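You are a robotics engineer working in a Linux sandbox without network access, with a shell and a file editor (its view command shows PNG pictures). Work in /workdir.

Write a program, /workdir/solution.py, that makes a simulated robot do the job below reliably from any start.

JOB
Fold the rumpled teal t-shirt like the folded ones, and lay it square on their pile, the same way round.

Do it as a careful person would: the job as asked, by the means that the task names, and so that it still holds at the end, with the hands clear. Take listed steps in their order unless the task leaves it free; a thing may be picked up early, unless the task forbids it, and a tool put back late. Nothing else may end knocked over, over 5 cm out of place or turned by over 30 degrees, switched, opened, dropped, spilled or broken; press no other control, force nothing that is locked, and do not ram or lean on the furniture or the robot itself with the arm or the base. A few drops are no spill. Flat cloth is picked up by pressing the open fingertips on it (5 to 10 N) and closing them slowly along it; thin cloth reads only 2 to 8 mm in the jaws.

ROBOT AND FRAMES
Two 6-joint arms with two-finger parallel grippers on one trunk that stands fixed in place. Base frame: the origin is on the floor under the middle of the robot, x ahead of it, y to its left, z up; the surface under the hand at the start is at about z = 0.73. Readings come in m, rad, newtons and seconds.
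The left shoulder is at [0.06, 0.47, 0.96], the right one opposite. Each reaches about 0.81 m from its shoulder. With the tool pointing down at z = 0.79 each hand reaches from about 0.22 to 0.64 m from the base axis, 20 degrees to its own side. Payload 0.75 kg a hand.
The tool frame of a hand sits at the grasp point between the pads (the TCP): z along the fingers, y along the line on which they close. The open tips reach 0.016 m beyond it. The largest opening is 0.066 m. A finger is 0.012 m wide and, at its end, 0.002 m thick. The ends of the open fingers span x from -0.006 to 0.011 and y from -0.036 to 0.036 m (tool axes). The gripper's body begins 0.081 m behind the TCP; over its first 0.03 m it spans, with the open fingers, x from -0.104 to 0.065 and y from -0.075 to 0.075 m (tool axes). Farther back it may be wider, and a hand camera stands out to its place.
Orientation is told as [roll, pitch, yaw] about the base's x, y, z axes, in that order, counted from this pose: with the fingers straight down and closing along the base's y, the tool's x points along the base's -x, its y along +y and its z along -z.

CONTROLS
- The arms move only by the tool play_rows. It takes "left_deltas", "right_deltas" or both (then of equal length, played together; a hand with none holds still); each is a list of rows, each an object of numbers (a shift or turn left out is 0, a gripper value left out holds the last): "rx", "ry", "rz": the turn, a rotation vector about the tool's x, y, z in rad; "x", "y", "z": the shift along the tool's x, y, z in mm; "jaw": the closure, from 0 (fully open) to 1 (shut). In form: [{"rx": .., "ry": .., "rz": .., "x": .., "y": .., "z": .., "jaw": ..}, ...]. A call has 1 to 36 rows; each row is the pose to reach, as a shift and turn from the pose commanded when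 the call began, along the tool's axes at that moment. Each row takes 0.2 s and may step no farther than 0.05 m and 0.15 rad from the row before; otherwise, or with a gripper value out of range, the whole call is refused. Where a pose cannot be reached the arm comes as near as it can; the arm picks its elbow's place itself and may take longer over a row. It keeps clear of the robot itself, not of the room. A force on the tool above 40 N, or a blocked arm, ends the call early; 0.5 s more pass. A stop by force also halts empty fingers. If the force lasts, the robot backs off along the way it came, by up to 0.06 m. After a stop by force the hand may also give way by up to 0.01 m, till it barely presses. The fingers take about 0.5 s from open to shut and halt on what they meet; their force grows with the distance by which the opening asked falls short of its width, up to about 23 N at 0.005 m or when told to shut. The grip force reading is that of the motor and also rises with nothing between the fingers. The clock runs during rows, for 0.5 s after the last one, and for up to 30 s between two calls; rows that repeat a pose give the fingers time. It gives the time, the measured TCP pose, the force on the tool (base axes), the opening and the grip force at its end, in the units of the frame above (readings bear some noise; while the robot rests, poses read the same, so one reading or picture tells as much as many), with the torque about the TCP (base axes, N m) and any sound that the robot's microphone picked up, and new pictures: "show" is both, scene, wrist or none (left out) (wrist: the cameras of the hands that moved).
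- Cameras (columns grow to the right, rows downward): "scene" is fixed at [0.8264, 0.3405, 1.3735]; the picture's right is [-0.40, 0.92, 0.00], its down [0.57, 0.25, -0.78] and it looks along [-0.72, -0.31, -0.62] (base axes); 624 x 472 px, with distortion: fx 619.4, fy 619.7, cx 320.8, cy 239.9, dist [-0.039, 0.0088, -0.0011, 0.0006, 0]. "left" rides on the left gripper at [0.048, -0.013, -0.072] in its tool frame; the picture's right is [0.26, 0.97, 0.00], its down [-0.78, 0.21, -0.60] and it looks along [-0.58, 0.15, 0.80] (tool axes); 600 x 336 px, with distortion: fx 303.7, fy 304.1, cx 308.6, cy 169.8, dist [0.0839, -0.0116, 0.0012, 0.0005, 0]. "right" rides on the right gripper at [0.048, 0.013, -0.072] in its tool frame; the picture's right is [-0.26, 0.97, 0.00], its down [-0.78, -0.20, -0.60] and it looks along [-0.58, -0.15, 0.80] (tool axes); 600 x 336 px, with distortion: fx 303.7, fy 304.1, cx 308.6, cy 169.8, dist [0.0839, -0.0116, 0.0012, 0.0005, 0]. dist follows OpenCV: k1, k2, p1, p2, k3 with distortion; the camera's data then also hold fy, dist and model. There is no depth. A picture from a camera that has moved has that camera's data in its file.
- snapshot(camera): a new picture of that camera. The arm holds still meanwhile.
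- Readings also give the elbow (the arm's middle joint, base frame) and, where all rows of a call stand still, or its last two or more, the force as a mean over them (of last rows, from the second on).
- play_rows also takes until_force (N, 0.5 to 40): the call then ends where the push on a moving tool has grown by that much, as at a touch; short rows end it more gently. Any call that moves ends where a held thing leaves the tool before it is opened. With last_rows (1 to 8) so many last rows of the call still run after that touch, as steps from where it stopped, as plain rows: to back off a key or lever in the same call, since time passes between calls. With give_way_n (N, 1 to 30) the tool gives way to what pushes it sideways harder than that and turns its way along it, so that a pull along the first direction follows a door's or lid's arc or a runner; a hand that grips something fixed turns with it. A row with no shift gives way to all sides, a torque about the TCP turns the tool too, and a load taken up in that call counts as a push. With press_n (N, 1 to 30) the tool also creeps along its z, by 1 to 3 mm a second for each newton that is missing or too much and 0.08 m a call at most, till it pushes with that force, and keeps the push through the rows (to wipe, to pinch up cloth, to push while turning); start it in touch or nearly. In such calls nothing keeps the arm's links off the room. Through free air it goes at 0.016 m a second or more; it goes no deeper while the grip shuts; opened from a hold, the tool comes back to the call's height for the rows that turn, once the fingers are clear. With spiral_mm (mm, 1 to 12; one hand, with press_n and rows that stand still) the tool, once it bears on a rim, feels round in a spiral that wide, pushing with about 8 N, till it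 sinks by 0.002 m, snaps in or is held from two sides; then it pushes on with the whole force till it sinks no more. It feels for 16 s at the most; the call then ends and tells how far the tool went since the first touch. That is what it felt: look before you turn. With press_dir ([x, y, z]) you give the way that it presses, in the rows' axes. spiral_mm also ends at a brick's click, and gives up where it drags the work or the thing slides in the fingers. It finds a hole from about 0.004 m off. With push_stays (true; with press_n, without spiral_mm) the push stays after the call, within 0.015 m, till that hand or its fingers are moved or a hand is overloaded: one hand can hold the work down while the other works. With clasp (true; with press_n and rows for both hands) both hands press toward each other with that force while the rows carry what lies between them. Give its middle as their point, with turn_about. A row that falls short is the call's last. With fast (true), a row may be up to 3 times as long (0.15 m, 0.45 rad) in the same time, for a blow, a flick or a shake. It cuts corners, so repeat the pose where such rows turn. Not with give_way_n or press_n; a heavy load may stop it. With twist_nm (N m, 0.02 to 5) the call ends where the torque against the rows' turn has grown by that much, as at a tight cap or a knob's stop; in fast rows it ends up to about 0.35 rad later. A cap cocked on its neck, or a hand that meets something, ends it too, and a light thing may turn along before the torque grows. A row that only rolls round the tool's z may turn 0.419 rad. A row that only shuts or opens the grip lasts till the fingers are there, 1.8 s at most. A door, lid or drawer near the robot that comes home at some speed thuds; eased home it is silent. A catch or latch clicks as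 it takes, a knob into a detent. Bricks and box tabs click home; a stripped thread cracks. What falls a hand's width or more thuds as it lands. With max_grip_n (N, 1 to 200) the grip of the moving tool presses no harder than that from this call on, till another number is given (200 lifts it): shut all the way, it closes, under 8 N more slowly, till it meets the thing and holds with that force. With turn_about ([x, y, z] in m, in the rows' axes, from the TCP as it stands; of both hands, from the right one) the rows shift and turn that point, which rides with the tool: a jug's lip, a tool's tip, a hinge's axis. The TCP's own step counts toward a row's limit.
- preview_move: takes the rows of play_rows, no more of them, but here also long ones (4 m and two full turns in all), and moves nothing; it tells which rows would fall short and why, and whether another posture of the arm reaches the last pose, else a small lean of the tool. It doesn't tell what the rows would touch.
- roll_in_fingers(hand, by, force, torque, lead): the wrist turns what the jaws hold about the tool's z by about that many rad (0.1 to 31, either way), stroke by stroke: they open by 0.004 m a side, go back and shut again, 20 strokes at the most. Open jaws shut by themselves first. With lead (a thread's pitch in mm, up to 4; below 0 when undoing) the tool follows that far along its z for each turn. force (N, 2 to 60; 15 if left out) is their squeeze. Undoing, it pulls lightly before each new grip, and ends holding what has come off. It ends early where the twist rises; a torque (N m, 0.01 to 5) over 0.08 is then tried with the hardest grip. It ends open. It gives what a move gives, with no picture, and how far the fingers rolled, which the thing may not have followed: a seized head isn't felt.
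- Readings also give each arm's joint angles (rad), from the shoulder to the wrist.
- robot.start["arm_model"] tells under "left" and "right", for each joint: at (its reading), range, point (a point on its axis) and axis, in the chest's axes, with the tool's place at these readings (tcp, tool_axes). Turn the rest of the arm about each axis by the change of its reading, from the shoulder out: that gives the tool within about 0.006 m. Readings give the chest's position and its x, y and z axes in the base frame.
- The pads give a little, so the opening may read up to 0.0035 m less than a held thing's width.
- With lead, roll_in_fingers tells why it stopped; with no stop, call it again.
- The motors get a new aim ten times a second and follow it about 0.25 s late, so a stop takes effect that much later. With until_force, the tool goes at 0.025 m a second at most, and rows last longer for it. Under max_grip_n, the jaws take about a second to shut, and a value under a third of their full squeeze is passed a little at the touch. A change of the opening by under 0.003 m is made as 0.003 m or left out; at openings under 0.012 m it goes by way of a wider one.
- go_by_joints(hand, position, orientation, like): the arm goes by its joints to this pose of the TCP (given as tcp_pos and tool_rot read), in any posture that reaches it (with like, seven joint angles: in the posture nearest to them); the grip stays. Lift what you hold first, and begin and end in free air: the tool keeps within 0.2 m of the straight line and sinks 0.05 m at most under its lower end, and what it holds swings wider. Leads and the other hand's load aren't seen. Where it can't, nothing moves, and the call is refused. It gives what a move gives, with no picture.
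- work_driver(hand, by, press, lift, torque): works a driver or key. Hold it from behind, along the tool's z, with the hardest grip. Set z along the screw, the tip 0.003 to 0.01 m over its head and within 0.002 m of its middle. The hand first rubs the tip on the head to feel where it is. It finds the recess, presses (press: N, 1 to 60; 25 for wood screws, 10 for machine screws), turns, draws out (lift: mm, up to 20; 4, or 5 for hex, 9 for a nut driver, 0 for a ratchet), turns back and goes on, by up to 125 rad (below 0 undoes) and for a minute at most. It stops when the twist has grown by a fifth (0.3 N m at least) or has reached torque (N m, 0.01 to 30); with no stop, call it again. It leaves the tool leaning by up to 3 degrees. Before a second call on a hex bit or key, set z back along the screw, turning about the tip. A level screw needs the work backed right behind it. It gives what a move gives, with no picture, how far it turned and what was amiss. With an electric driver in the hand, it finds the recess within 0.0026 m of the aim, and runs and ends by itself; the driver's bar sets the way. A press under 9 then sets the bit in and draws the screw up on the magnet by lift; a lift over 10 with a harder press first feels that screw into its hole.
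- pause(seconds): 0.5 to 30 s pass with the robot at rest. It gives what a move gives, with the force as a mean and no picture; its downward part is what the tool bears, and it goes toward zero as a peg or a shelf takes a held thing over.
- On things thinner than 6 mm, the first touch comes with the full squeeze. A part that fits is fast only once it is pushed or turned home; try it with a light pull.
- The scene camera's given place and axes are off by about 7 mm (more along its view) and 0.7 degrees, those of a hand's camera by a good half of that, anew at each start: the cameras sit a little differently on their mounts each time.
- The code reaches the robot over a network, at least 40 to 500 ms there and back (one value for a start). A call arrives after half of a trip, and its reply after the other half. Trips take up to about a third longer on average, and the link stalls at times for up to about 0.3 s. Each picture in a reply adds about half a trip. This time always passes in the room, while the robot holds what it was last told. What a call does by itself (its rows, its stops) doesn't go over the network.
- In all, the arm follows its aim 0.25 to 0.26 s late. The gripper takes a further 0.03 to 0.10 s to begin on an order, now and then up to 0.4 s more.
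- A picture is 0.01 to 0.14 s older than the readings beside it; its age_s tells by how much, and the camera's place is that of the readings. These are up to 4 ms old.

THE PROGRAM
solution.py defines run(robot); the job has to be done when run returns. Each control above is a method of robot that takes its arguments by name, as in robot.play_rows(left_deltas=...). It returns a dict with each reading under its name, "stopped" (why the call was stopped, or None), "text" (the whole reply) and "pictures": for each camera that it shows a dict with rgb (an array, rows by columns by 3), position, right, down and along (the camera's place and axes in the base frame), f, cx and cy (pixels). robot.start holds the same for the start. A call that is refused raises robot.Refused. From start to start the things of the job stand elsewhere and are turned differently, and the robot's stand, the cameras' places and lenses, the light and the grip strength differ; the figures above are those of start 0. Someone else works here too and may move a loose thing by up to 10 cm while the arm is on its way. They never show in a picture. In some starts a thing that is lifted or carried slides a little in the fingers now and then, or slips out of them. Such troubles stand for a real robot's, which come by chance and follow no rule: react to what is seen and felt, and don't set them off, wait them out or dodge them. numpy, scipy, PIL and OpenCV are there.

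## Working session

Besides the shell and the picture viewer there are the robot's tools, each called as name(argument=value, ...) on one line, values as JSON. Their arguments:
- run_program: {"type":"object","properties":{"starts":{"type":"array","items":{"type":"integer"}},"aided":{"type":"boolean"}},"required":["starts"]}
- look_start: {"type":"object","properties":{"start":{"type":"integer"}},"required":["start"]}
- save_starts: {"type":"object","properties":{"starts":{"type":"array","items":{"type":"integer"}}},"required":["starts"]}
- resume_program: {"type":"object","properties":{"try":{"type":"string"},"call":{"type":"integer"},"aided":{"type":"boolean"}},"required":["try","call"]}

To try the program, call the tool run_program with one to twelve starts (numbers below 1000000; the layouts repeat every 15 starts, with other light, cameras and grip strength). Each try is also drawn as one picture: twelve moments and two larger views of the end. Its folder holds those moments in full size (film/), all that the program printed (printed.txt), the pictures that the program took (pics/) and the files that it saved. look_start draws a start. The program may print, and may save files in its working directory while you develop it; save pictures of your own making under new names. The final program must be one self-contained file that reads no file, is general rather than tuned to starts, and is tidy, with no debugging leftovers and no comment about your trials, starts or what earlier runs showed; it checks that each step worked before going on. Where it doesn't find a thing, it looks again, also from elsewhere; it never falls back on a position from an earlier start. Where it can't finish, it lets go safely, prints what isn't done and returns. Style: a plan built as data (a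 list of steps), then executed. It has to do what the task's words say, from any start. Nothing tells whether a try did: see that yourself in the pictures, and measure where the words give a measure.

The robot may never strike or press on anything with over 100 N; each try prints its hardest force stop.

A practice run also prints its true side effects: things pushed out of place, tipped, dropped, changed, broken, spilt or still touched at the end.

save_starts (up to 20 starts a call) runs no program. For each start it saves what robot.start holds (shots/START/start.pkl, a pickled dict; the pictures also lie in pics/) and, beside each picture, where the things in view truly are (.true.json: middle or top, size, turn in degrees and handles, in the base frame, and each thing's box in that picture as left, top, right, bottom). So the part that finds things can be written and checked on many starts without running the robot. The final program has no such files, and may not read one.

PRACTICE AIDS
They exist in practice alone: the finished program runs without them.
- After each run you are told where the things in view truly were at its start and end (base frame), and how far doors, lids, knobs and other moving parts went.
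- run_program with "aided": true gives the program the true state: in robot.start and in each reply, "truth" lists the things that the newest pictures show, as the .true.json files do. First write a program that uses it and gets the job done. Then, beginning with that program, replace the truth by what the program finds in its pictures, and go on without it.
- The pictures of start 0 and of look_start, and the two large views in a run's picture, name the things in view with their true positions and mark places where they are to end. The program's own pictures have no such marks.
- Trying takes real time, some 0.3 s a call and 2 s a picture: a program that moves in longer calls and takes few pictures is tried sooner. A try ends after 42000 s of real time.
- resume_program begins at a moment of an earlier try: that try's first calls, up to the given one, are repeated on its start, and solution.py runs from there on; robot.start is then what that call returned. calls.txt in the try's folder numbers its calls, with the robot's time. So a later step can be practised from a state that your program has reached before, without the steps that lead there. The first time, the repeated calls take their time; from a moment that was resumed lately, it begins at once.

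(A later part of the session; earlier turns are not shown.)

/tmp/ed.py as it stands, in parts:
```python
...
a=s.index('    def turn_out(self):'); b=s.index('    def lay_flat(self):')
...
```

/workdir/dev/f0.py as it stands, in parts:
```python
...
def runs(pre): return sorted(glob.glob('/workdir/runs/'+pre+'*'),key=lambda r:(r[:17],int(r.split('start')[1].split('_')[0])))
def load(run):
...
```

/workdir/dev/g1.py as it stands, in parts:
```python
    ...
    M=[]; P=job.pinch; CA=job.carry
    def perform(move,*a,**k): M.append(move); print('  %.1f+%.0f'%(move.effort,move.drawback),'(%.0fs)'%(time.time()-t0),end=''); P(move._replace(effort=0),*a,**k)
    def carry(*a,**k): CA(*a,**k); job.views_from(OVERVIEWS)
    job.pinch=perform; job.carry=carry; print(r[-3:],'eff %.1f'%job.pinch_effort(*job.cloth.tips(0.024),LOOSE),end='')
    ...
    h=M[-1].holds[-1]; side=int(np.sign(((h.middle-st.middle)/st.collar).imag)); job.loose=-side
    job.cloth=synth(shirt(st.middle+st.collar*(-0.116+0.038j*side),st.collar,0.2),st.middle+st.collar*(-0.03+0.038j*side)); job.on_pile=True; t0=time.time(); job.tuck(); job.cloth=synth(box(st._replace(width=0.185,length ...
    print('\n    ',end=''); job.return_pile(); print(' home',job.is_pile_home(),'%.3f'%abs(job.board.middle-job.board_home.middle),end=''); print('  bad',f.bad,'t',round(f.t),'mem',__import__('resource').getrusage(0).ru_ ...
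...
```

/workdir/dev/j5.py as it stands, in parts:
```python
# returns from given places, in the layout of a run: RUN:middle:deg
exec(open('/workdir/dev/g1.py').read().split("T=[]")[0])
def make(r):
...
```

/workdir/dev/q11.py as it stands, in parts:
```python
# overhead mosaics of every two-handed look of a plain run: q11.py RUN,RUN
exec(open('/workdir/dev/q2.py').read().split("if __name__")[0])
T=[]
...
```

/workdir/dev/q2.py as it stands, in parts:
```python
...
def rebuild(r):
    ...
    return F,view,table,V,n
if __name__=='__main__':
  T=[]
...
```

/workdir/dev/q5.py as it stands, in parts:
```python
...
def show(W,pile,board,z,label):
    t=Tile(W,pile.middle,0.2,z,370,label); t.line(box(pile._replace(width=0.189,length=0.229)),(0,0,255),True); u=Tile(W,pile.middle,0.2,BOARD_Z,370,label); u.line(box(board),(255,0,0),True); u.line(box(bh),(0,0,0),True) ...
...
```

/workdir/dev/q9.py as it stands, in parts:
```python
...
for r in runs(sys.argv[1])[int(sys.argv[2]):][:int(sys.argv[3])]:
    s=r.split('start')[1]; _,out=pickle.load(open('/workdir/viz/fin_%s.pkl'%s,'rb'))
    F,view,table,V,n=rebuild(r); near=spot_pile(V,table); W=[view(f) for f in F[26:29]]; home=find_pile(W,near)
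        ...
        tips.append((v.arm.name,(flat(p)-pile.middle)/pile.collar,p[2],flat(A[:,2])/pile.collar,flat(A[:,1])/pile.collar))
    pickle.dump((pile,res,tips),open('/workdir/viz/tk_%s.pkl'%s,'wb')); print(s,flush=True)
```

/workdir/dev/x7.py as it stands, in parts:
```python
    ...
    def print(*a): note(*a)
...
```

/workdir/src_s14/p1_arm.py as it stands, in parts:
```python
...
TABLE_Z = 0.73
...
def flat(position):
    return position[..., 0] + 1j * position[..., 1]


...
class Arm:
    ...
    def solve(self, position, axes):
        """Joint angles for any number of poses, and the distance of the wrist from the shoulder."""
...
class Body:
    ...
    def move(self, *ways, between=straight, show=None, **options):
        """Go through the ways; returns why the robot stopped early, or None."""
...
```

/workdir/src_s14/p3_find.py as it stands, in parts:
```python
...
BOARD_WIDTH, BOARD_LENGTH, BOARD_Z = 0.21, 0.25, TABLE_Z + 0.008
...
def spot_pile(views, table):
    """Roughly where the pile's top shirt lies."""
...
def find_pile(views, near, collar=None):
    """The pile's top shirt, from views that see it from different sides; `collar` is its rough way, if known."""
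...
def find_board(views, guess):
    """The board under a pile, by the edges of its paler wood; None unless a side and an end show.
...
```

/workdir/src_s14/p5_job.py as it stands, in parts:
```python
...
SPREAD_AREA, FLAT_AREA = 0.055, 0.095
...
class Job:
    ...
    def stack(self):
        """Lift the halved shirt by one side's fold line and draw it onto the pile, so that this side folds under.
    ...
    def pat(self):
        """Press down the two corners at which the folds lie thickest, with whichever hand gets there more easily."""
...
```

```bash
cd /workdir; python - <<'E'
s=open('dev/g1.py').read()
s=s.replace("    def carry(*a,**k):","""    def show(move):
        for h,st in zip(move.holds,move.poses):
            print('\\n      %.2f,%.2f z%.3f line %4.0f span %.3f'%(h.middle.real,h.middle.imag,h.z,np.degrees(np.angle(h.line)),h.span),end='')
            for arm,p in st.items():
                z=flat(p.axes[:,2])/h.line; y=flat(p.axes[:,1])/h.line; x=p.axes[:,0]
                print(' | %s along %5.2f across %5.2f yaw %4.0f yz %5.2f d %.3f'%(arm.name[0],z.real,z.imag,np.degrees(np.arctan(y.real/y.imag)),p.axes[2,1],arm.solve(*p)[1]),np.round(arm.solve(*p)[0],1),end='')
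        print()
    def carry(*a,**k):""").replace("P(move._replace(effort=0),*a,**k)","len(M)>=4 and len(move.poses[0])==2 and show(move); P(move._replace(effort=0),*a,**k)")
s=s.replace("job.pat(); job.stack()","T.append(t); continue")
open('dev/g13.py','w').write(s)
E
(OUT=a python dev/g13.py 109 105 > /tmp/a.txt 2>&1 & OUT=b python dev/g13.py 108 112 > /tmp/b.txt 2>&1; wait); cat /tmp/a.txt /tmp/b.txt | cut -c1-230
```

```text
rim 3s 105 eff 2.6  3.2+5 (3s)  3.0+4 (4s)  2.0+0 (5s)  2.5+10 (19s)
      0.50,0.08 z0.730 line   66 span 0.294 | l along  0.00 across  0.00 yaw   -0 yz  0.00 d 0.559 [-0.5  1.   1.   0.   1.1  1.5] | r along  0.15 across  0.02 yaw   -9 yz  0.00 d 0.530 [ 0.8  0.9  1.2  0.1  0.9 -0.6]
      0.50,0.08 z0.790 line   66 span 0.294 | l along  0.00 across  0.00 yaw   -0 yz  0.00 d 0.561 [-0.5  0.9  1.   0.   1.3  1.5] | r along  0.15 across  0.02 yaw   -9 yz  0.00 d 0.531 [ 0.8  0.8  1.2  0.1  1.  -0.5]
      0.51,0.14 z0.877 line   82 span 0.297 | l along  0.00 across -0.15 yaw    0 yz  0.15 d 0.490 [-0.4  0.5  1.5  0.   1.1  1.3] | r along  0.19 across -0.27 yaw   -6 yz -0.29 d 0.574 [ 0.9  0.8  0.8 -0.1  1.2 -0.7]
      0.52,0.20 z0.938 line   98 span 0.300 | l along  0.00 across -0.30 yaw    0 yz  0.30 d 0.438 [-0.3  0.2  1.7  0.2  1.   1. ] | r along  0.12 across -0.77 yaw   -9 yz -0.78 d 0.578 [ 1.   0.9  0.8 -0.7  0.8 -0.6]
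      0.53,0.26 z0.985 line  114 span 0.303 | l along  0.00 across -0.43 yaw    0 yz  0.43 d 0.405 [-0.3 -0.   1.9  0.4  1.   0.7] | r along  0.15 across -0.99 yaw   -9 yz -1.00 d 0.589 [ 0.9  1.1  0.7 -1.8  0.4  0.3]
      0.34,0.17 z0.780 line  114 span 0.303 | l along  0.00 across  0.15 yaw   -0 yz -0.15 d 0.287 [-0.5  0.2  2.3 -0.2  0.7  0.8] | r along  0.08 across -0.56 yaw   -9 yz -0.56 d 0.498 [ 1.1  0.8  1.4 -0.6  0.5 -0.6]
      0.31,0.16 z0.755 line  114 span 0.303 | l along  0.00 across  0.43 yaw   -0 yz -0.43 d 0.305 [-0.5  0.4  2.3 -0.5  0.8  1.1] | r along  0.07 across -0.43 yaw   -9 yz -0.43 d 0.498 [ 1.1  0.8  1.4 -0.4  0.6 -0.8]

     <1790 0.54,-0.14 110> [Dr2 0.63,-0.21 50] <624 0.54,-0.14 110> [Pr1 0.73,-0.23 81] <805 0.54,-0.14 110> [Dr4 0.60,-0.19 107] <80 0.54,-0.14 110> [Dr1 0.54,-0.15 110] clear 0.034  2.7+1 (1s)
      0.41,0.13 z0.730 line   24 span 0.165 | l along -0.54 across -0.17 yaw  -17 yz  0.00 d 0.572 [-0.4  1.1  0.9 -0.5  1.4  2.2] | r along  0.43 across -0.00 yaw    0 yz  0.00 d 0.563 [ 1.2  1.1  1.  -0.4  0.9  1.1]
      0.41,0.13 z0.980 line   24 span 0.165 | l along -0.49 across -0.31 yaw  -22 yz  0.12 d 0.575 [-0.4  0.7  0.8 -0.6  1.7  1.9] | r along  0.46 across  0.23 yaw    1 yz  0.27 d 0.563 [ 1.2  0.6  1.  -0.2  1.   0.9]
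      0.40,0.04 z0.980 line   45 span 0.167 | l along -0.54 across -0.17 yaw  -17 yz  0.00 d 0.563 [-0.5  0.6  1.  -0.6  1.5  1.6] | r along  0.43 across -0.00 yaw    0 yz  0.00 d 0.495 [ 1.1  0.3  1.4 -0.1  1.   0.3]
      0.39,-0.04 z0.980 line   67 span 0.169 | l along -0.61 across  0.03 yaw  -16 yz -0.24 d 0.561 [-0.6  0.6  1.  -0.7  1.4  1.1] | r along  0.46 across  0.23 yaw    1 yz  0.27 d 0.442 [ 0.7  0.1  1.7  0.5  1.  -0.6]
      0.38,-0.12 z1.031 line   88 span 0.172 | l along -0.61 across  0.03 yaw  -16 yz -0.24 d 0.559 [-0.8  0.5  1.  -0.5  1.2  0.5] | r along  0.46 across  0.23 yaw    1 yz  0.27 d 0.477 [ 0.4  0.1  1.5  0.5  1.5 -1.1]
      0.37,-0.21 z1.078 line  110 span 0.174 | l along -0.70 across  0.20 yaw  -13 yz -0.47 d 0.580 [-1.   0.6  0.8 -0.4  1.  -0.1] | r along  0.46 across  0.23 yaw    1 yz  0.27 d 0.531 [ 0.2  0.3  1.2  0.5  1.9 -1.5]
      0.51,-0.16 z0.933 line  110 span 0.174 | l along -0.67 across  0.07 yaw  -19 yz -0.36 d 0.574 [-0.8  0.8  0.9 -0.4  0.9  0.1] | r along  0.43 across -0.00 yaw    0 yz  0.00 d 0.552 [ 0.3  0.6  1.   0.5  1.5 -1.7]
      0.60,-0.13 z0.833 line  110 span 0.174 | l along -0.65 across -0.20 yaw  -17 yz -0.00 d 0.579 [-0.8  1.   0.8 -0.2  0.6  0.3] | r along  0.46 across -0.23 yaw   -1 yz -0.27 d 0.579 [ 0.3  1.   0.8  0.5  1.2 -1.9]
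      0.64,-0.11 z0.805 line  110 span 0.174 | l along -0.61 across -0.43 yaw  -18 yz  0.32 d 0.581 [-0.8  1.1  0.8  0.3  0.4  0. ] | r along  0.33 across -0.39 yaw   -0 yz -0.42 d 0.581 [ 0.3  1.   0.8  0.4  1.  -1.9]
  2.1+0 (1s)
      0.51,-0.18 z0.783 line  112 span 0.155 | l along -0.56 across -0.08 yaw   -9 yz  0.00 d 0.589 [-0.9  1.1  0.7 -0.1  0.7  0.2] | r along  0.15 across -0.00 yaw    0 yz  0.00 d 0.526 [0.4 0.8 1.2 0.2 1.1 1.5]
      0.51,-0.18 z0.843 line  112 span 0.155 | l along -0.57 across -0.35 yaw   -7 yz  0.36 d 0.575 [-1.   1.   0.8  0.4  0.7 -0. ] | r along  0.15 across -0.00 yaw    0 yz  0.00 d 0.533 [0.4 0.7 1.2 0.2 1.3 1.5]
      0.53,-0.17 z0.872 line  112 span 0.158 | l along -0.55 across -0.49 yaw  -13 yz  0.47 d 0.579 [-1.   1.   0.8  0.6  0.7 -0.2] | r along  0.15 across -0.15 yaw    1 yz  0.15 d 0.533 [0.4 0.6 1.2 0.2 1.2 1.5]
      0.56,-0.16 z0.910 line  112 span 0.161 | l along -0.60 across -0.53 yaw  -11 yz  0.56 d 0.573 [-1.   0.9  0.9  0.7  0.6 -0.2] | r along  0.14 across -0.30 yaw    3 yz  0.29 d 0.535 [0.4 0.6 1.2 0.2 1.1 1.5]
      0.58,-0.15 z0.938 line  112 span 0.164 | l along -0.60 across -0.53 yaw  -11 yz  0.56 d 0.581 [-0.9  0.9  0.8  0.6  0.7 -0. ] | r along  0.13 across -0.43 yaw    4 yz  0.43 d 0.536 [0.4 0.6 1.2 0.2 1.  1.5]
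      0.58,-0.15 z0.938 line  112 span 0.164 | l along -0.60 across -0.53 yaw  -11 yz  0.56 d 0.581 [-0.9  0.9  0.8  0.6  0.7 -0. ] | r along  0.13 across -0.43 yaw    4 yz  0.43 d 0.536 [0.4 0.6 1.2 0.2 1.  1.5]
      0.52,-0.17 z0.833 line  112 span 0.164 | l along -0.57 across -0.35 yaw   -7 yz  0.36 d 0.571 [-1.   1.   0.9  0.4  0.6 -0. ] | r along  0.13 across -0.43 yaw    4 yz  0.43 d 0.445 [0.4 0.5 1.7 0.3 0.5 1.4]
      0.48,-0.19 z0.805 line  112 span 0.164 | l along -0.57 across -0.35 yaw   -7 yz  0.36 d 0.564 [-1.1  1.   0.9  0.5  0.6 -0.2] | r along  0.14 across -0.30 yaw    3 yz  0.29 d 0.433 [0.4 0.5 1.7 0.3 0.6 1.4]
rim 3s 109 eff 1.0  1.4+7 (3s)  0.8+7 (3s)  2.0+0 (5s)  2.4+22 (19s)
      0.51,0.00 z0.730 line   90 span 0.292 | l along  0.28 across -0.09 yaw   17 yz  0.00 d 0.581 [-0.7  1.1  0.8  0.3  1.4 -2.1] | r along -0.00 across -0.00 yaw   -0 yz  0.00 d 0.557 [ 0.6  1.   1.  -0.   1.1 -1. ]
      0.51,0.00 z0.790 line   90 span 0.292 | l along  0.23 across -0.23 yaw   20 yz -0.14 d 0.552 [-0.7  0.9  1.   0.4  1.2 -2.1] | r along -0.00 across -0.00 yaw   -0 yz  0.00 d 0.559 [ 0.6  0.9  1.  -0.   1.3 -1. ]
      0.50,-0.00 z0.857 line   70 span 0.294 | l along  0.23 across -0.23 yaw   20 yz -0.14 d 0.574 [-0.7  0.9  0.9  0.3  1.3 -1.7] | r along -0.00 across -0.15 yaw   -0 yz -0.15 d 0.508 [ 0.8  0.6  1.3 -0.1  1.1 -0.4]
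      0.49,-0.01 z0.910 line   50 span 0.296 | l along  0.32 across -0.49 yaw   20 yz -0.39 d 0.548 [-0.7  0.7  1.1  0.4  0.9 -1.5] | r along -0.00 across -0.30 yaw    0 yz -0.30 d 0.509 [ 0.9  0.5  1.3 -0.3  1.3  0.1]
      0.48,-0.01 z0.951 line   30 span 0.299 | l along  0.27 across -0.61 yaw   25 yz -0.51 d 0.562 [-0.6  0.7  1.   0.   0.7 -0.9] | r along -0.00 across -0.43 yaw    0 yz -0.43 d 0.557 [ 1.1  0.6  1.  -0.4  1.7  0.5]
      0.47,-0.02 z0.985 line   10 span 0.301 | l along  0.27 across -0.78 yaw   29 yz -0.71 d 0.581 [-0.6  0.8  0.8 -0.6  0.7 -0.2] | r along -0.00 across -0.15 yaw    0 yz -0.15 d 0.578 [ 1.1  0.6  0.8 -0.1  1.8  0.9]
      0.44,0.19 z0.780 line   10 span 0.301 | l along  0.43 across  0.28 yaw   18 yz  0.42 d 0.551 [-0.6  0.9  1.1  0.6  1.1 -0.7] | r along  0.00 across  0.56 yaw    0 yz  0.56 d 0.571 [1.1 1.  0.9 0.5 0.8 0.7]
      0.43,0.22 z0.755 line   10 span 0.301 | l along  0.47 across  0.40 yaw   14 yz  0.54 d 0.545 [-0.6  1.   1.1  0.7  1.1 -0.8] | r along  0.10 across  0.67 yaw    9 yz  0.68 d 0.566 [1.2 1.1 0.9 0.6 0.5 0.7]

     <3535 0.40,-0.12 -14> [Dr1 0.64,-0.34 34] <2066 0.40,-0.12 -14> [Dr1 0.51,-0.27 17] <473 0.40,-0.12 -14> [Dr1 0.41,-0.16 -2] <4 0.40,-0.12 -14> [Dl1 0.39,-0.12 -10] clear 0.042  2.8+4 (1s)
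      0.37,0.13 z0.730 line  100 span 0.164 | l along -0.43 across  0.07 yaw    9 yz  0.00 d 0.343 [-0.5  0.5  2.1 -1.   0.4  2. ] | r along  0.14 across -0.04 yaw   17 yz  0.00 d 0.583 [1.  1.1 0.7 0.1 1.1 2.6]
      0.37,0.13 z0.980 line  100 span 0.164 | l along -0.43 across  0.07 yaw    9 yz  0.00 d 0.403 [-0.5 -0.   1.9 -0.4  1.1  1.2] | r along  0.23 across -0.33 yaw   14 yz  0.28 d 0.569 [ 1.   0.6  0.9 -0.1  1.2  2.6]
      0.39,0.10 z0.980 line  123 span 0.167 | l along -0.48 across -0.16 yaw   10 yz  0.27 d 0.366 [-0.9 -0.1  2.   0.1  0.7  0.3] | r along  0.20 across -0.47 yaw   17 yz  0.42 d 0.559 [0.9 0.6 1.  0.  1.  2.1]
      0.41,0.08 z1.014 line  147 span 0.170 | l along -0.38 across -0.34 yaw    9 yz  0.42 d 0.463 [-1.1  0.1  1.6  0.5  1.3 -0.4] | r along  0.16 across -0.59 yaw   20 yz  0.54 d 0.580 [0.8 0.7 0.8 0.3 1.1 1.5]
      0.43,0.06 z1.078 line  170 span 0.173 | l along -0.38 across -0.34 yaw    9 yz  0.42 d 0.578 [-1.2  0.5  0.8  0.6  1.9 -0.6] | r along  0.11 across -0.93 yaw   37 yz  0.89 d 0.572 [0.6 0.7 0.9 1.1 0.9 0.6]
      0.40,-0.08 z0.933 line  170 span 0.173 | l along -0.43 across  0.07 yaw    9 yz  0.00 d 0.558 [-1.2  0.7  1.   0.4  1.2 -1. ] | r along  0.16 across -0.59 yaw   20 yz  0.54 d 0.521 [0.5 0.6 1.3 0.7 1.1 0.7]
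      0.39,-0.18 z0.833 line  170 span 0.173 | l along -0.42 across  0.30 yaw    8 yz -0.27 d 0.581 [-1.3  1.   0.8  0.3  0.9 -1.2] | r along  0.16 across -0.59 yaw   20 yz  0.54 d 0.447 [0.3 0.5 1.7 0.8 0.9 0.2]
      0.38,-0.22 z0.805 line  170 span 0.173 | l along -0.27 across  0.61 yaw   41 yz -0.36 d 0.568 [-1.2  1.   0.9 -0.2  0.5 -0.3] | r along  0.16 across -0.59 yaw   20 yz  0.54 d 0.427 [0.2 0.6 1.8 0.9 0.9 0.1]
  3.3+0 (0s)
      0.39,-0.07 z0.783 line  171 span 0.155 | l along -0.36 across  0.25 yaw   34 yz  0.00 d 0.502 [-1.2  0.8  1.4  0.3  0.6 -0.7] | r along  0.15 across -0.00 yaw    0 yz  0.00 d 0.581 [0.7 1.  0.8 0.1 1.4 0.8]
      0.39,-0.07 z0.843 line  171 span 0.155 | l along -0.41 across -0.02 yaw   38 yz  0.28 d 0.554 [-1.3  0.8  1.   0.4  1.2 -0.6] | r along  0.15 across -0.15 yaw    1 yz  0.15 d 0.563 [0.7 0.8 1.  0.2 1.4 0.8]
      0.38,-0.10 z0.872 line  171 span 0.158 | l along -0.36 across  0.25 yaw   34 yz  0.00 d 0.535 [-1.2  0.7  1.2  0.3  0.9 -0.6] | r along  0.15 across -0.00 yaw    0 yz  0.00 d 0.575 [0.7 0.8 0.8 0.1 1.6 0.8]
      0.38,-0.12 z0.910 line  171 span 0.161 | l along -0.36 across  0.25 yaw   34 yz  0.00 d 0.565 [-1.2  0.8  0.9  0.2  1.1 -0.6] | r along  0.15 across -0.00 yaw    0 yz  0.00 d 0.568 [0.6 0.7 0.9 0.1 1.6 0.8]
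      0.38,-0.15 z0.938 line  171 span 0.164 | l along -0.36 across  0.50 yaw   36 yz -0.24 d 0.541 [-1.2  0.6  1.1  0.1  0.7 -0.6] | r along  0.15 across  0.15 yaw   -1 yz -0.15 d 0.581 [0.7 0.8 0.8 0.  1.8 0.8]
      0.38,-0.15 z0.938 line  171 span 0.164 | l along -0.36 across  0.50 yaw   36 yz -0.24 d 0.541 [-1.2  0.6  1.1  0.1  0.7 -0.6] | r along  0.15 across  0.15 yaw   -1 yz -0.15 d 0.581 [0.7 0.8 0.8 0.  1.8 0.8]
      0.39,-0.08 z0.833 line  171 span 0.164 | l along -0.36 across  0.25 yaw   34 yz  0.00 d 0.513 [-1.2  0.7  1.3  0.3  0.8 -0.6] | r along  0.15 across -0.15 yaw    1 yz  0.15 d 0.558 [0.7 0.8 1.  0.2 1.3 0.8]
      0.39,-0.04 z0.805 line  171 span 0.164 | l along -0.32 across  0.32 yaw   30 yz -0.13 d 0.466 [-1.1  0.6  1.6  0.2  0.5 -0.7] | r along  0.14 across -0.30 yaw    3 yz  0.29 d 0.559 [0.7 0.9 1.  0.3 1.2 0.7]
rim 3s 108 eff 0.1  0.4+0 (2s)  0.4+0 (4s)  1.1+0 (5s)  0.8+8 (17s)
      0.45,-0.02 z0.730 line   90 span 0.292 | l along  0.30 across -0.00 yaw    0 yz  0.00 d 0.567 [-0.8  1.1  0.9  0.2  1.4 -2.4] | r along -0.00 across  0.00 yaw    0 yz  0.00 d 0.497 [ 0.7  0.8  1.4 -0.   0.9 -0.9]
      0.45,-0.02 z0.790 line   90 span 0.292 | l along  0.30 across -0.00 yaw    0 yz  0.00 d 0.568 [-0.8  1.   0.9  0.2  1.5 -2.4] | r along -0.00 across  0.00 yaw    0 yz  0.00 d 0.499 [ 0.7  0.7  1.4 -0.   1.1 -0.9]
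      0.45,-0.03 z0.857 line   68 span 0.294 | l along  0.29 across -0.15 yaw    3 yz -0.14 d 0.575 [-0.8  0.9  0.8  0.3  1.4 -2. ] | r along -0.00 across -0.15 yaw    0 yz -0.15 d 0.452 [ 0.8  0.4  1.7 -0.2  1.  -0.3]
      0.45,-0.04 z0.910 line   46 span 0.296 | l along  0.33 across -0.39 yaw   -0 yz -0.42 d 0.564 [-0.8  0.8  0.9  0.4  1.1 -1.8] | r along -0.00 across -0.30 yaw    0 yz -0.30 d 0.465 [ 1.   0.3  1.6 -0.3  1.3  0.3]
      0.44,-0.05 z0.951 line   24 span 0.299 | l along  0.21 across -0.66 yaw   -1 yz -0.67 d 0.564 [-0.7  0.7  0.9 -0.2  0.7 -1.1] | r along -0.00 across -0.43 yaw    0 yz -0.43 d 0.525 [ 1.1  0.5  1.2 -0.3  1.7  0.7]
      0.44,-0.06 z0.985 line    2 span 0.301 | l along  0.33 across -0.87 yaw    4 yz -0.92 d 0.573 [-0.6  0.9  0.9 -1.1  0.6 -0.2] | r along -0.00 across -0.30 yaw    0 yz -0.30 d 0.569 [ 1.1  0.6  0.9 -0.1  1.9  1.1]
      0.43,0.15 z0.780 line    2 span 0.301 | l along  0.33 across -0.39 yaw   -0 yz -0.42 d 0.505 [-0.5  0.8  1.4 -0.4  0.5 -0.3] | r along -0.00 across  0.43 yaw    0 yz  0.43 d 0.567 [1.2 1.  0.9 0.3 0.8 1. ]
      0.43,0.18 z0.755 line    2 span 0.301 | l along  0.33 across -0.39 yaw   -0 yz -0.42 d 0.491 [-0.4  0.8  1.4 -0.5  0.4 -0.1] | r along -0.00 across  0.56 yaw    0 yz  0.56 d 0.569 [1.2 1.1 0.9 0.4 0.7 0.9]

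     <1909 0.44,-0.20 -45> [Dr1 0.42,-0.38 -19] <402 0.44,-0.20 -45> [Dr1 0.40,-0.27 -24] <65 0.44,-0.20 -45> [Dl2 0.43,-0.20 -42] clear 0.025  1.0+0 (1s)
      0.36,0.10 z0.730 line   92 span 0.164 | l along -0.56 across  0.00 yaw    0 yz  0.00 d 0.343 [-0.5  0.6  2.1 -1.4  0.5  2.3] | r along  0.15 across -0.00 yaw    0 yz  0.00 d 0.545 [1.  1.  1.1 0.1 1.  2.4]
      0.36,0.10 z0.980 line   92 span 0.164 | l along -0.56 across  0.00 yaw    0 yz  0.00 d 0.393 [-0.5 -0.   1.9 -0.6  1.   1.3] | r along  0.15 across -0.15 yaw    1 yz  0.15 d 0.575 [ 1.   0.6  0.8 -0.   1.5  2.6]
      0.42,0.04 z0.980 line  107 span 0.167 | l along -0.58 across -0.21 yaw   -1 yz  0.24 d 0.404 [-0.8  0.1  1.9 -0.2  0.6  0.7] | r along  0.14 across -0.30 yaw    3 yz  0.29 d 0.557 [ 0.8  0.6  1.  -0.   1.2  2.1]
      0.49,-0.01 z1.014 line  122 span 0.170 | l along -0.58 across -0.21 yaw   -1 yz  0.24 d 0.487 [-0.9  0.3  1.5  0.2  0.8  0.1] | r along  0.13 across -0.43 yaw    4 yz  0.43 d 0.569 [0.6 0.6 0.9 0.1 1.2 1.7]
      0.55,-0.07 z1.078 line  137 span 0.173 | l along -0.67 across -0.43 yaw   -2 yz  0.56 d 0.575 [-1.   0.6  0.8  0.7  1.1 -0.2] | r along  0.21 across -0.76 yaw    2 yz  0.77 d 0.571 [0.4 0.6 0.9 0.6 1.  0.9]
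      0.46,-0.17 z0.933 line  137 span 0.173 | l along -0.57 across -0.06 yaw    4 yz  0.12 d 0.577 [-1.1  0.8  0.8  0.3  1.  -0.4] | r along  0.13 across -0.43 yaw    4 yz  0.43 d 0.473 [0.4 0.4 1.5 0.4 0.9 0.9]
      0.39,-0.24 z0.833 line  137 span 0.173 | l along -0.58 across  0.21 yaw    1 yz -0.24 d 0.575 [-1.2  1.   0.8  0.1  0.7 -0.6] | r along  0.13 across -0.43 yaw    4 yz  0.43 d 0.363 [0.2 0.3 2.1 0.7 0.6 0.5]
      0.36,-0.27 z0.805 line  137 span 0.173 | l along -0.57 across  0.35 yaw    7 yz -0.36 d 0.580 [-1.2  1.1  0.8 -0.1  0.6 -0.4] | r along  0.13 across -0.43 yaw    4 yz  0.43 d 0.327 [0.2 0.3 2.2 0.8 0.5 0.2]
  0.4+0 (0s)
      0.45,-0.16 z0.783 line  139 span 0.156 | l along -0.43 across  0.00 yaw    0 yz  0.00 d 0.575 [-1.1  1.   0.8  0.2  0.9 -0.5] | r along  0.15 across -0.00 yaw    0 yz  0.00 d 0.530 [0.5 0.8 1.2 0.2 1.2 1.1]
      0.45,-0.16 z0.843 line  139 span 0.156 | l along -0.43 across  0.00 yaw    0 yz  0.00 d 0.580 [-1.1  0.9  0.8  0.2  1.  -0.5] | r along  0.15 across -0.00 yaw    0 yz  0.00 d 0.537 [0.5 0.7 1.2 0.1 1.3 1.2]
      0.43,-0.18 z0.872 line  139 span 0.159 | l along -0.46 across  0.23 yaw   -1 yz -0.27 d 0.570 [-1.1  0.9  0.9 -0.1  0.9 -0.4] | r along  0.15 across  0.15 yaw   -1 yz -0.15 d 0.549 [0.5 0.7 1.1 0.1 1.6 1.2]
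      0.41,-0.20 z0.910 line  139 span 0.162 | l along -0.45 across  0.37 yaw    3 yz -0.39 d 0.573 [-1.1  0.8  0.9 -0.3  0.9 -0.3] | r along  0.14 across  0.30 yaw   -3 yz -0.29 d 0.562 [0.5 0.7 1.  0.  1.8 1.2]
      0.40,-0.22 z0.938 line  139 span 0.165 | l along -0.41 across  0.59 yaw   -2 yz -0.65 d 0.575 [-1.   0.8  0.8 -0.6  0.9 -0.2] | r along  0.13 across  0.43 yaw   -4 yz -0.43 d 0.570 [ 0.5  0.7  0.9 -0.   2.   1.2]
      0.40,-0.22 z0.938 line  139 span 0.165 | l along -0.41 across  0.59 yaw   -2 yz -0.65 d 0.575 [-1.   0.8  0.8 -0.6  0.9 -0.2] | r along  0.13 across  0.43 yaw   -4 yz -0.43 d 0.570 [ 0.5  0.7  0.9 -0.   2.   1.2]
      0.44,-0.16 z0.833 line  139 span 0.165 | l along -0.45 across  0.37 yaw    3 yz -0.39 d 0.548 [-1.   0.8  1.1 -0.4  0.7 -0.1] | r along  0.15 across  0.15 yaw   -1 yz -0.15 d 0.558 [0.5 0.8 1.  0.1 1.5 1.2]
      0.47,-0.13 z0.805 line  139 span 0.165 | l along -0.45 across  0.37 yaw    3 yz -0.39 d 0.537 [-0.9  0.9  1.2 -0.5  0.6  0.1] | r along  0.15 across -0.00 yaw    0 yz  0.00 d 0.562 [0.5 0.9 1.  0.1 1.3 1.2]
rim 2s 112 eff 5.3  5.9+8 (3s)  0.8+7 (4s)  1.6+0 (5s)  3.9+22 (19s)
      0.51,0.00 z0.730 line   90 span 0.292 | l along  0.39 across -0.19 yaw   26 yz  0.00 d 0.581 [-0.8  1.1  0.8  0.4  1.4 -2. ] | r along  0.15 across -0.00 yaw    0 yz  0.00 d 0.538 [ 0.6  0.9  1.2  0.2  1.  -1.1]
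      0.51,0.00 z0.790 line   90 span 0.292 | l along  0.39 across -0.19 yaw   26 yz  0.00 d 0.580 [-0.8  1.   0.8  0.4  1.5 -2. ] | r along  0.15 across -0.00 yaw    0 yz  0.00 d 0.540 [ 0.6  0.8  1.1  0.1  1.1 -1.1]
      0.51,-0.01 z0.857 line   70 span 0.294 | l along  0.32 across -0.32 yaw   30 yz -0.13 d 0.566 [-0.8  0.9  0.9  0.5  1.2 -1.6] | r along  0.15 across -0.15 yaw    1 yz -0.15 d 0.480 [ 0.7  0.5  1.5 -0.1  0.9 -0.5]
      0.50,-0.02 z0.910 line   50 span 0.296 | l along  0.43 across -0.44 yaw   27 yz -0.24 d 0.571 [-0.8  0.8  0.9  0.6  1.  -1.4] | r along  0.15 across -0.15 yaw    1 yz -0.15 d 0.478 [ 0.8  0.4  1.5 -0.2  1.1  0. ]
      0.50,-0.03 z0.951 line   30 span 0.299 | l along  0.38 across -0.63 yaw   30 yz -0.47 d 0.567 [-0.7  0.8  0.9  0.2  0.7 -1. ] | r along  0.14 across -0.30 yaw    3 yz -0.29 d 0.516 [ 1.   0.4  1.3 -0.3  1.4  0.6]
      0.49,-0.04 z0.985 line   10 span 0.301 | l along  0.41 across -0.82 yaw   36 yz -0.72 d 0.575 [-0.6  0.9  0.8 -0.8  0.4 -0. ] | r along  0.14 across -0.30 yaw    3 yz -0.29 d 0.572 [ 1.1  0.6  0.9 -0.3  1.8  0.9]
      0.46,0.17 z0.780 line   10 span 0.301 | l along  0.48 across  0.33 yaw   37 yz  0.56 d 0.581 [-0.7  1.1  0.8  0.6  1.3 -0.3] | r along  0.20 across  0.41 yaw    4 yz  0.43 d 0.565 [1.2 1.  0.9 0.1 0.7 1.1]
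      0.45,0.20 z0.755 line   10 span 0.301 | l along  0.54 across  0.42 yaw   35 yz  0.67 d 0.566 [-0.7  1.1  0.9  0.8  1.2 -0.5] | r along  0.21 across  0.54 yaw    3 yz  0.56 d 0.566 [1.2 1.1 0.9 0.2 0.6 0.9]

     <3435 0.42,-0.14 -12> [Dr1 0.63,-0.34 30] <1859 0.42,-0.14 -12> [Dr1 0.50,-0.26 13] <353 0.42,-0.14 -12> [Dr1 0.42,-0.18 -1] <20 0.42,-0.14 -12> [Dl1 0.42,-0.14 -10] <1 0.42,-0.14 -12> clear 0.042  2.1+10 (1s)
      0.39,0.11 z0.730 line  100 span 0.164 | l along -0.43 across  0.07 yaw    9 yz  0.00 d 0.371 [-0.5  0.6  2.  -0.9  0.5  1.8] | r along  0.15 across -0.02 yaw    9 yz  0.00 d 0.581 [0.9 1.1 0.8 0.1 1.1 2.4]
      0.39,0.11 z0.980 line  100 span 0.164 | l along -0.43 across  0.07 yaw    9 yz  0.00 d 0.427 [-0.5  0.1  1.8 -0.4  1.1  1.2] | r along  0.13 across -0.43 yaw    4 yz  0.43 d 0.563 [ 1.   0.6  1.  -0.3  1.2  2.5]
      0.41,0.08 z0.980 line  123 span 0.167 | l along -0.48 across -0.16 yaw   10 yz  0.27 d 0.391 [-0.8 -0.   1.9  0.1  0.7  0.3] | r along  0.13 across -0.43 yaw    4 yz  0.43 d 0.571 [0.9 0.7 0.9 0.  1.1 1.9]
      0.43,0.06 z1.014 line  147 span 0.170 | l along -0.38 across -0.34 yaw    9 yz  0.42 d 0.488 [-1.1  0.2  1.5  0.5  1.3 -0.4] | r along  0.11 across -0.68 yaw    8 yz  0.67 d 0.560 [0.7 0.6 1.  0.4 0.9 1.2]
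      0.45,0.04 z1.078 line  170 span 0.173 | l along -0.50 across -0.30 yaw    5 yz  0.39 d 0.579 [-1.2  0.5  0.8  0.6  1.7 -0.7] | r along  0.05 across -0.93 yaw   21 yz  0.92 d 0.576 [0.6 0.7 0.8 1.1 0.9 0.5]
      0.43,-0.10 z0.933 line  170 span 0.173 | l along -0.43 across  0.15 yaw    4 yz -0.13 d 0.568 [-1.2  0.7  0.9  0.3  1.2 -1.1] | r along  0.12 across -0.56 yaw    6 yz  0.56 d 0.535 [0.5 0.6 1.2 0.6 1.2 0.5]
      0.41,-0.20 z0.833 line  170 span 0.173 | l along -0.57 across  0.35 yaw    7 yz -0.36 d 0.579 [-1.3  1.   0.8  0.5  0.8 -1.4] | r along  0.12 across -0.56 yaw    6 yz  0.56 d 0.464 [0.3 0.6 1.6 0.8 1.  0.1]
      0.40,-0.24 z0.805 line  170 span 0.173 | l along -0.38 across  0.63 yaw   30 yz -0.47 d 0.581 [-1.2  1.1  0.8  0.   0.4 -0.7] | r along  0.12 across -0.56 yaw    6 yz  0.56 d 0.445 [ 0.2  0.6  1.7  0.8  0.9 -0.1]
  1.2+0 (0s)
      0.41,-0.09 z0.783 line  172 span 0.156 | l along -0.43 across  0.00 yaw    0 yz  0.00 d 0.569 [-1.2  1.   0.9  0.5  1.1 -1.3] | r along  0.15 across -0.02 yaw    9 yz  0.00 d 0.584 [0.7 1.  0.7 0.1 1.5 0.9]
      0.41,-0.09 z0.843 line  172 span 0.156 | l along -0.43 across  0.00 yaw    0 yz  0.00 d 0.574 [-1.2  0.9  0.8  0.4  1.2 -1.2] | r along  0.12 across -0.17 yaw   10 yz  0.15 d 0.565 [0.6 0.8 0.9 0.2 1.3 0.9]
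      0.41,-0.12 z0.872 line  172 span 0.159 | l along -0.46 across  0.23 yaw   -1 yz -0.27 d 0.554 [-1.2  0.8  1.   0.4  0.9 -1.3] | r along  0.15 across -0.02 yaw    9 yz  0.00 d 0.580 [0.6 0.9 0.8 0.1 1.6 0.9]
      0.41,-0.15 z0.910 line  172 span 0.162 | l along -0.45 across  0.37 yaw    3 yz -0.39 d 0.556 [-1.2  0.7  1.   0.3  0.8 -1.3] | r along  0.15 across -0.02 yaw    9 yz  0.00 d 0.574 [0.6 0.8 0.8 0.1 1.6 0.9]
      0.40,-0.17 z0.938 line  172 span 0.165 | l along -0.41 across  0.59 yaw   -2 yz -0.65 d 0.543 [-1.2  0.7  1.1  0.1  0.6 -1.3] | r along  0.15 across -0.02 yaw    9 yz  0.00 d 0.568 [0.5 0.7 0.9 0.1 1.7 0.8]
      0.40,-0.17 z0.938 line  172 span 0.165 | l along -0.41 across  0.59 yaw   -2 yz -0.65 d 0.543 [-1.2  0.7  1.1  0.1  0.6 -1.3] | r along  0.15 across -0.02 yaw    9 yz  0.00 d 0.568 [0.5 0.7 0.9 0.1 1.7 0.8]
      0.41,-0.10 z0.833 line  172 span 0.165 | l along -0.45 across  0.37 yaw    3 yz -0.39 d 0.507 [-1.2  0.7  1.4  0.4  0.5 -1.4] | r along  0.12 across -0.17 yaw   10 yz  0.15 d 0.561 [0.6 0.8 1.  0.2 1.3 0.9]
      0.42,-0.06 z0.805 line  172 span 0.165 | l along -0.46 across  0.23 yaw   -1 yz -0.27 d 0.497 [-1.2  0.7  1.4  0.5  0.6 -1.5] | r along  0.10 across -0.31 yaw   11 yz  0.29 d 0.559 [0.6 0.9 1.  0.3 1.1 0.8]
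```

```bash
cd /workdir; cat dev/dry.py | head -50; cat > dev/q12.py <<'E'
# keep what the planner knew before the halving, the stack and the tuck: q12.py PREFIX first count
exec(open('/workdir/dev/q2.py').read().split("if __name__")[0])
def pack(C): return {k:v for k,v in C.__dict__.items()}
for r in runs(sys.argv[1])[int(sys.argv[2]):][:int(sys.argv[3])]:
    s=r.split('start')[1]; _,out=pickle.load(open('/workdir/viz/fin_%s.pkl'%s,'rb')); pile,_,_=pickle.load(open('/workdir/viz/tk_%s.pkl'%s,'rb'))
    F,view,table,V,n=rebuild(r); near=spot_pile(V,table); W=[view(f) for f in F[26:29]]; home=find_pile(W,near); bh=find_board(W,home._replace(width=BOARD_WIDTH,length=BOARD_LENGTH))
    num=[int(os.path.basename(f).split('_')[0]) for f in F]
    ks=sorted({k for k in num[29:] if num.count(k)==2 and k<out[0][0]}); groups=[]
    for k in ks:
        if groups and k-groups[-1][-1]<=2: groups[-1].append(k)
        else: groups.append([k])
    groups=[g for g in groups if len(g)>=3]; S=dict(table=table,home=tuple(home),bh=tuple(bh),pile=tuple(pile),errors=[a.errors for a in sorted({v.arm for v in V},key=lambda a:a.name)])
    for g in groups:
        W=[view(f) for f,k in zip(F,num) if k in g[:3]]; C=_Cloth(W,table)
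        if not C.whole: W=[view(f) for f,k in zip(F,num) if k in g]; C=_Cloth(W,table)
        if C.area>FLAT_AREA: S['flat']=pack(C)
        elif C.area>SPREAD_AREA: S['half']=pack(_Cloth(W,table,TABLE_Z+0.01))
    i=num.index(out[0][0]); S['stacked']=pack(_Cloth([view(f) for f in F[i:i+3]],table,0.798))
    for k in ('flat','half','stacked'):
        for f in ('depth','creases'): S[k][f]=S[k][f].astype(np.float32)
    pickle.dump(S,open('/workdir/viz/st_%s.pkl'%s,'wb')); print(s,flush=True)
E
(python dev/q12.py 048 0 12 > /tmp/a.txt 2>&1 & python dev/q12.py 049 0 12 > /tmp/b.txt 2>&1; wait); cat /tmp/a.txt /tmp/b.txt | tr '\n' ' '
```

```text
# dry run of solution.py against an ideal arm; pictures are stale
import sys,pickle,os,numpy as np
from scipy.spatial.transform import Rotation as Rot
class Fake:
    Refused=Exception
    def __init__(s,g,start):
        s.g=g; s.start=start; s.arms={n:g['Arm'](n,k) for n,k in (('left',1),('right',-1))}
        for a in s.arms.values(): a.take_reading(start)
        s.p={n:a.read for n,a in s.arms.items()}; s.t=0; s.w={n:0.066 for n in s.arms}; s.bad=0; s.quiet=False
    def go_by_joints(s,hand,position,orientation,like):
        s.p[hand]=(np.array(position),Rot.from_euler('xyz',orientation).as_matrix()@s.g['FINGERS_DOWN']); return s.play_rows()
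    def play_rows(s,**k):
        g=s.g; n=0
        for h,a in s.arms.items():
            rows=k.get(h+'_deltas')
            if not rows: continue
            assert len(rows)<=36
            p0,R0=s.p[h]; last=s.p[h]; ql=a.solve(*last)[0]
            for i,r in enumerate(rows):
                p=p0+R0@np.array([r[x] for x in 'xyz'])/1000; R=R0@g['turn']([r['r'+x] for x in 'xyz']); lim=3 if k.get('fast') else 1
                if np.linalg.norm(p-last[0])>0.05*lim or Rot.from_matrix(last[1].T@R).magnitude()>0.15*lim: print('   REFUSED',h,i)
                q,d=a.solve(p,R)
                if d>0.602 or q[1]>1.22 or q[2]>3.1 or abs(q[3])>3.05 or q[4]>2.19 or abs(q[5])>3.05 or abs(q-ql).max()>0.6*lim: print('   BAD row',h,i,p.round(3),q.round(2),round(d,3)); s.bad+=1
                last=(p,R); ql=q; s.w[h]=max(0.066*(1-r['jaw']),0.003)
            s.p[h]=last; n=len(rows)
        s.t+=0.2*n+0.7
        o={k:v for k,v in s.start.items() if k!='arm_model'}; o['time_s']=round(s.t,1); o['stopped']=None
        for h,(p,R) in s.p.items():
            o[h+'_tcp_pos']=list(p); o[h+'_tool_rot']=list(Rot.from_matrix(R@g['FINGERS_DOWN']).as_euler('xyz')); o[h+'_gripper_width']=s.w[h]
            q=s.arms[h].solve(p,R)[0].copy(); q[[0,3,5]]*=-s.arms[h].side; o[h+'_joint angles']=list(np.insert(q,2,0))
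        o['pictures']={}
        for h,a in s.arms.items():
            if k.get('show') and h+'_deltas' in k:
                P=dict(s.start['pictures'][h]); M=s.p[h][1]@a.read.axes.T
                P['position']=s.p[h][0]+M@(P['position']-a.read.position)
                for x in ('right','down','along'): P[x]=M@P[x]
                o['pictures'][h]=P
        return o
if __name__=='__main__':
    os.chdir('/tmp'); g={}; exec(open('/workdir/solution.py').read(),g)
    f=Fake(g,pickle.load(open('/workdir/shots/1/start.pkl','rb'))); job=g['Job'](f)
    v=job.views_from(sorted(g['SURVEY']+g['OVERVIEWS'],key=lambda n:job.arms[0].solve(*g['posture'](job.arms[0],*n))[0][5])); print(f.t)
    for a in job.arms: g['mask_fingers'](a,v)
    job.views_from(g['OVERVIEWS'][-1:])
    for near in (0.4-0.55j,0.45-0.31j,0.79-0.36j):
        for v in job.close_views(near+0.14*np.exp(0.25j*np.pi*np.arange(8)),0.78,3): print(job.arms[1].goal.position)
    print(f.t)
200 201 202 203 204 205 206 207 208 209 210 211 212 213 214 220 225 229 232 235 239 240 246 253 
```

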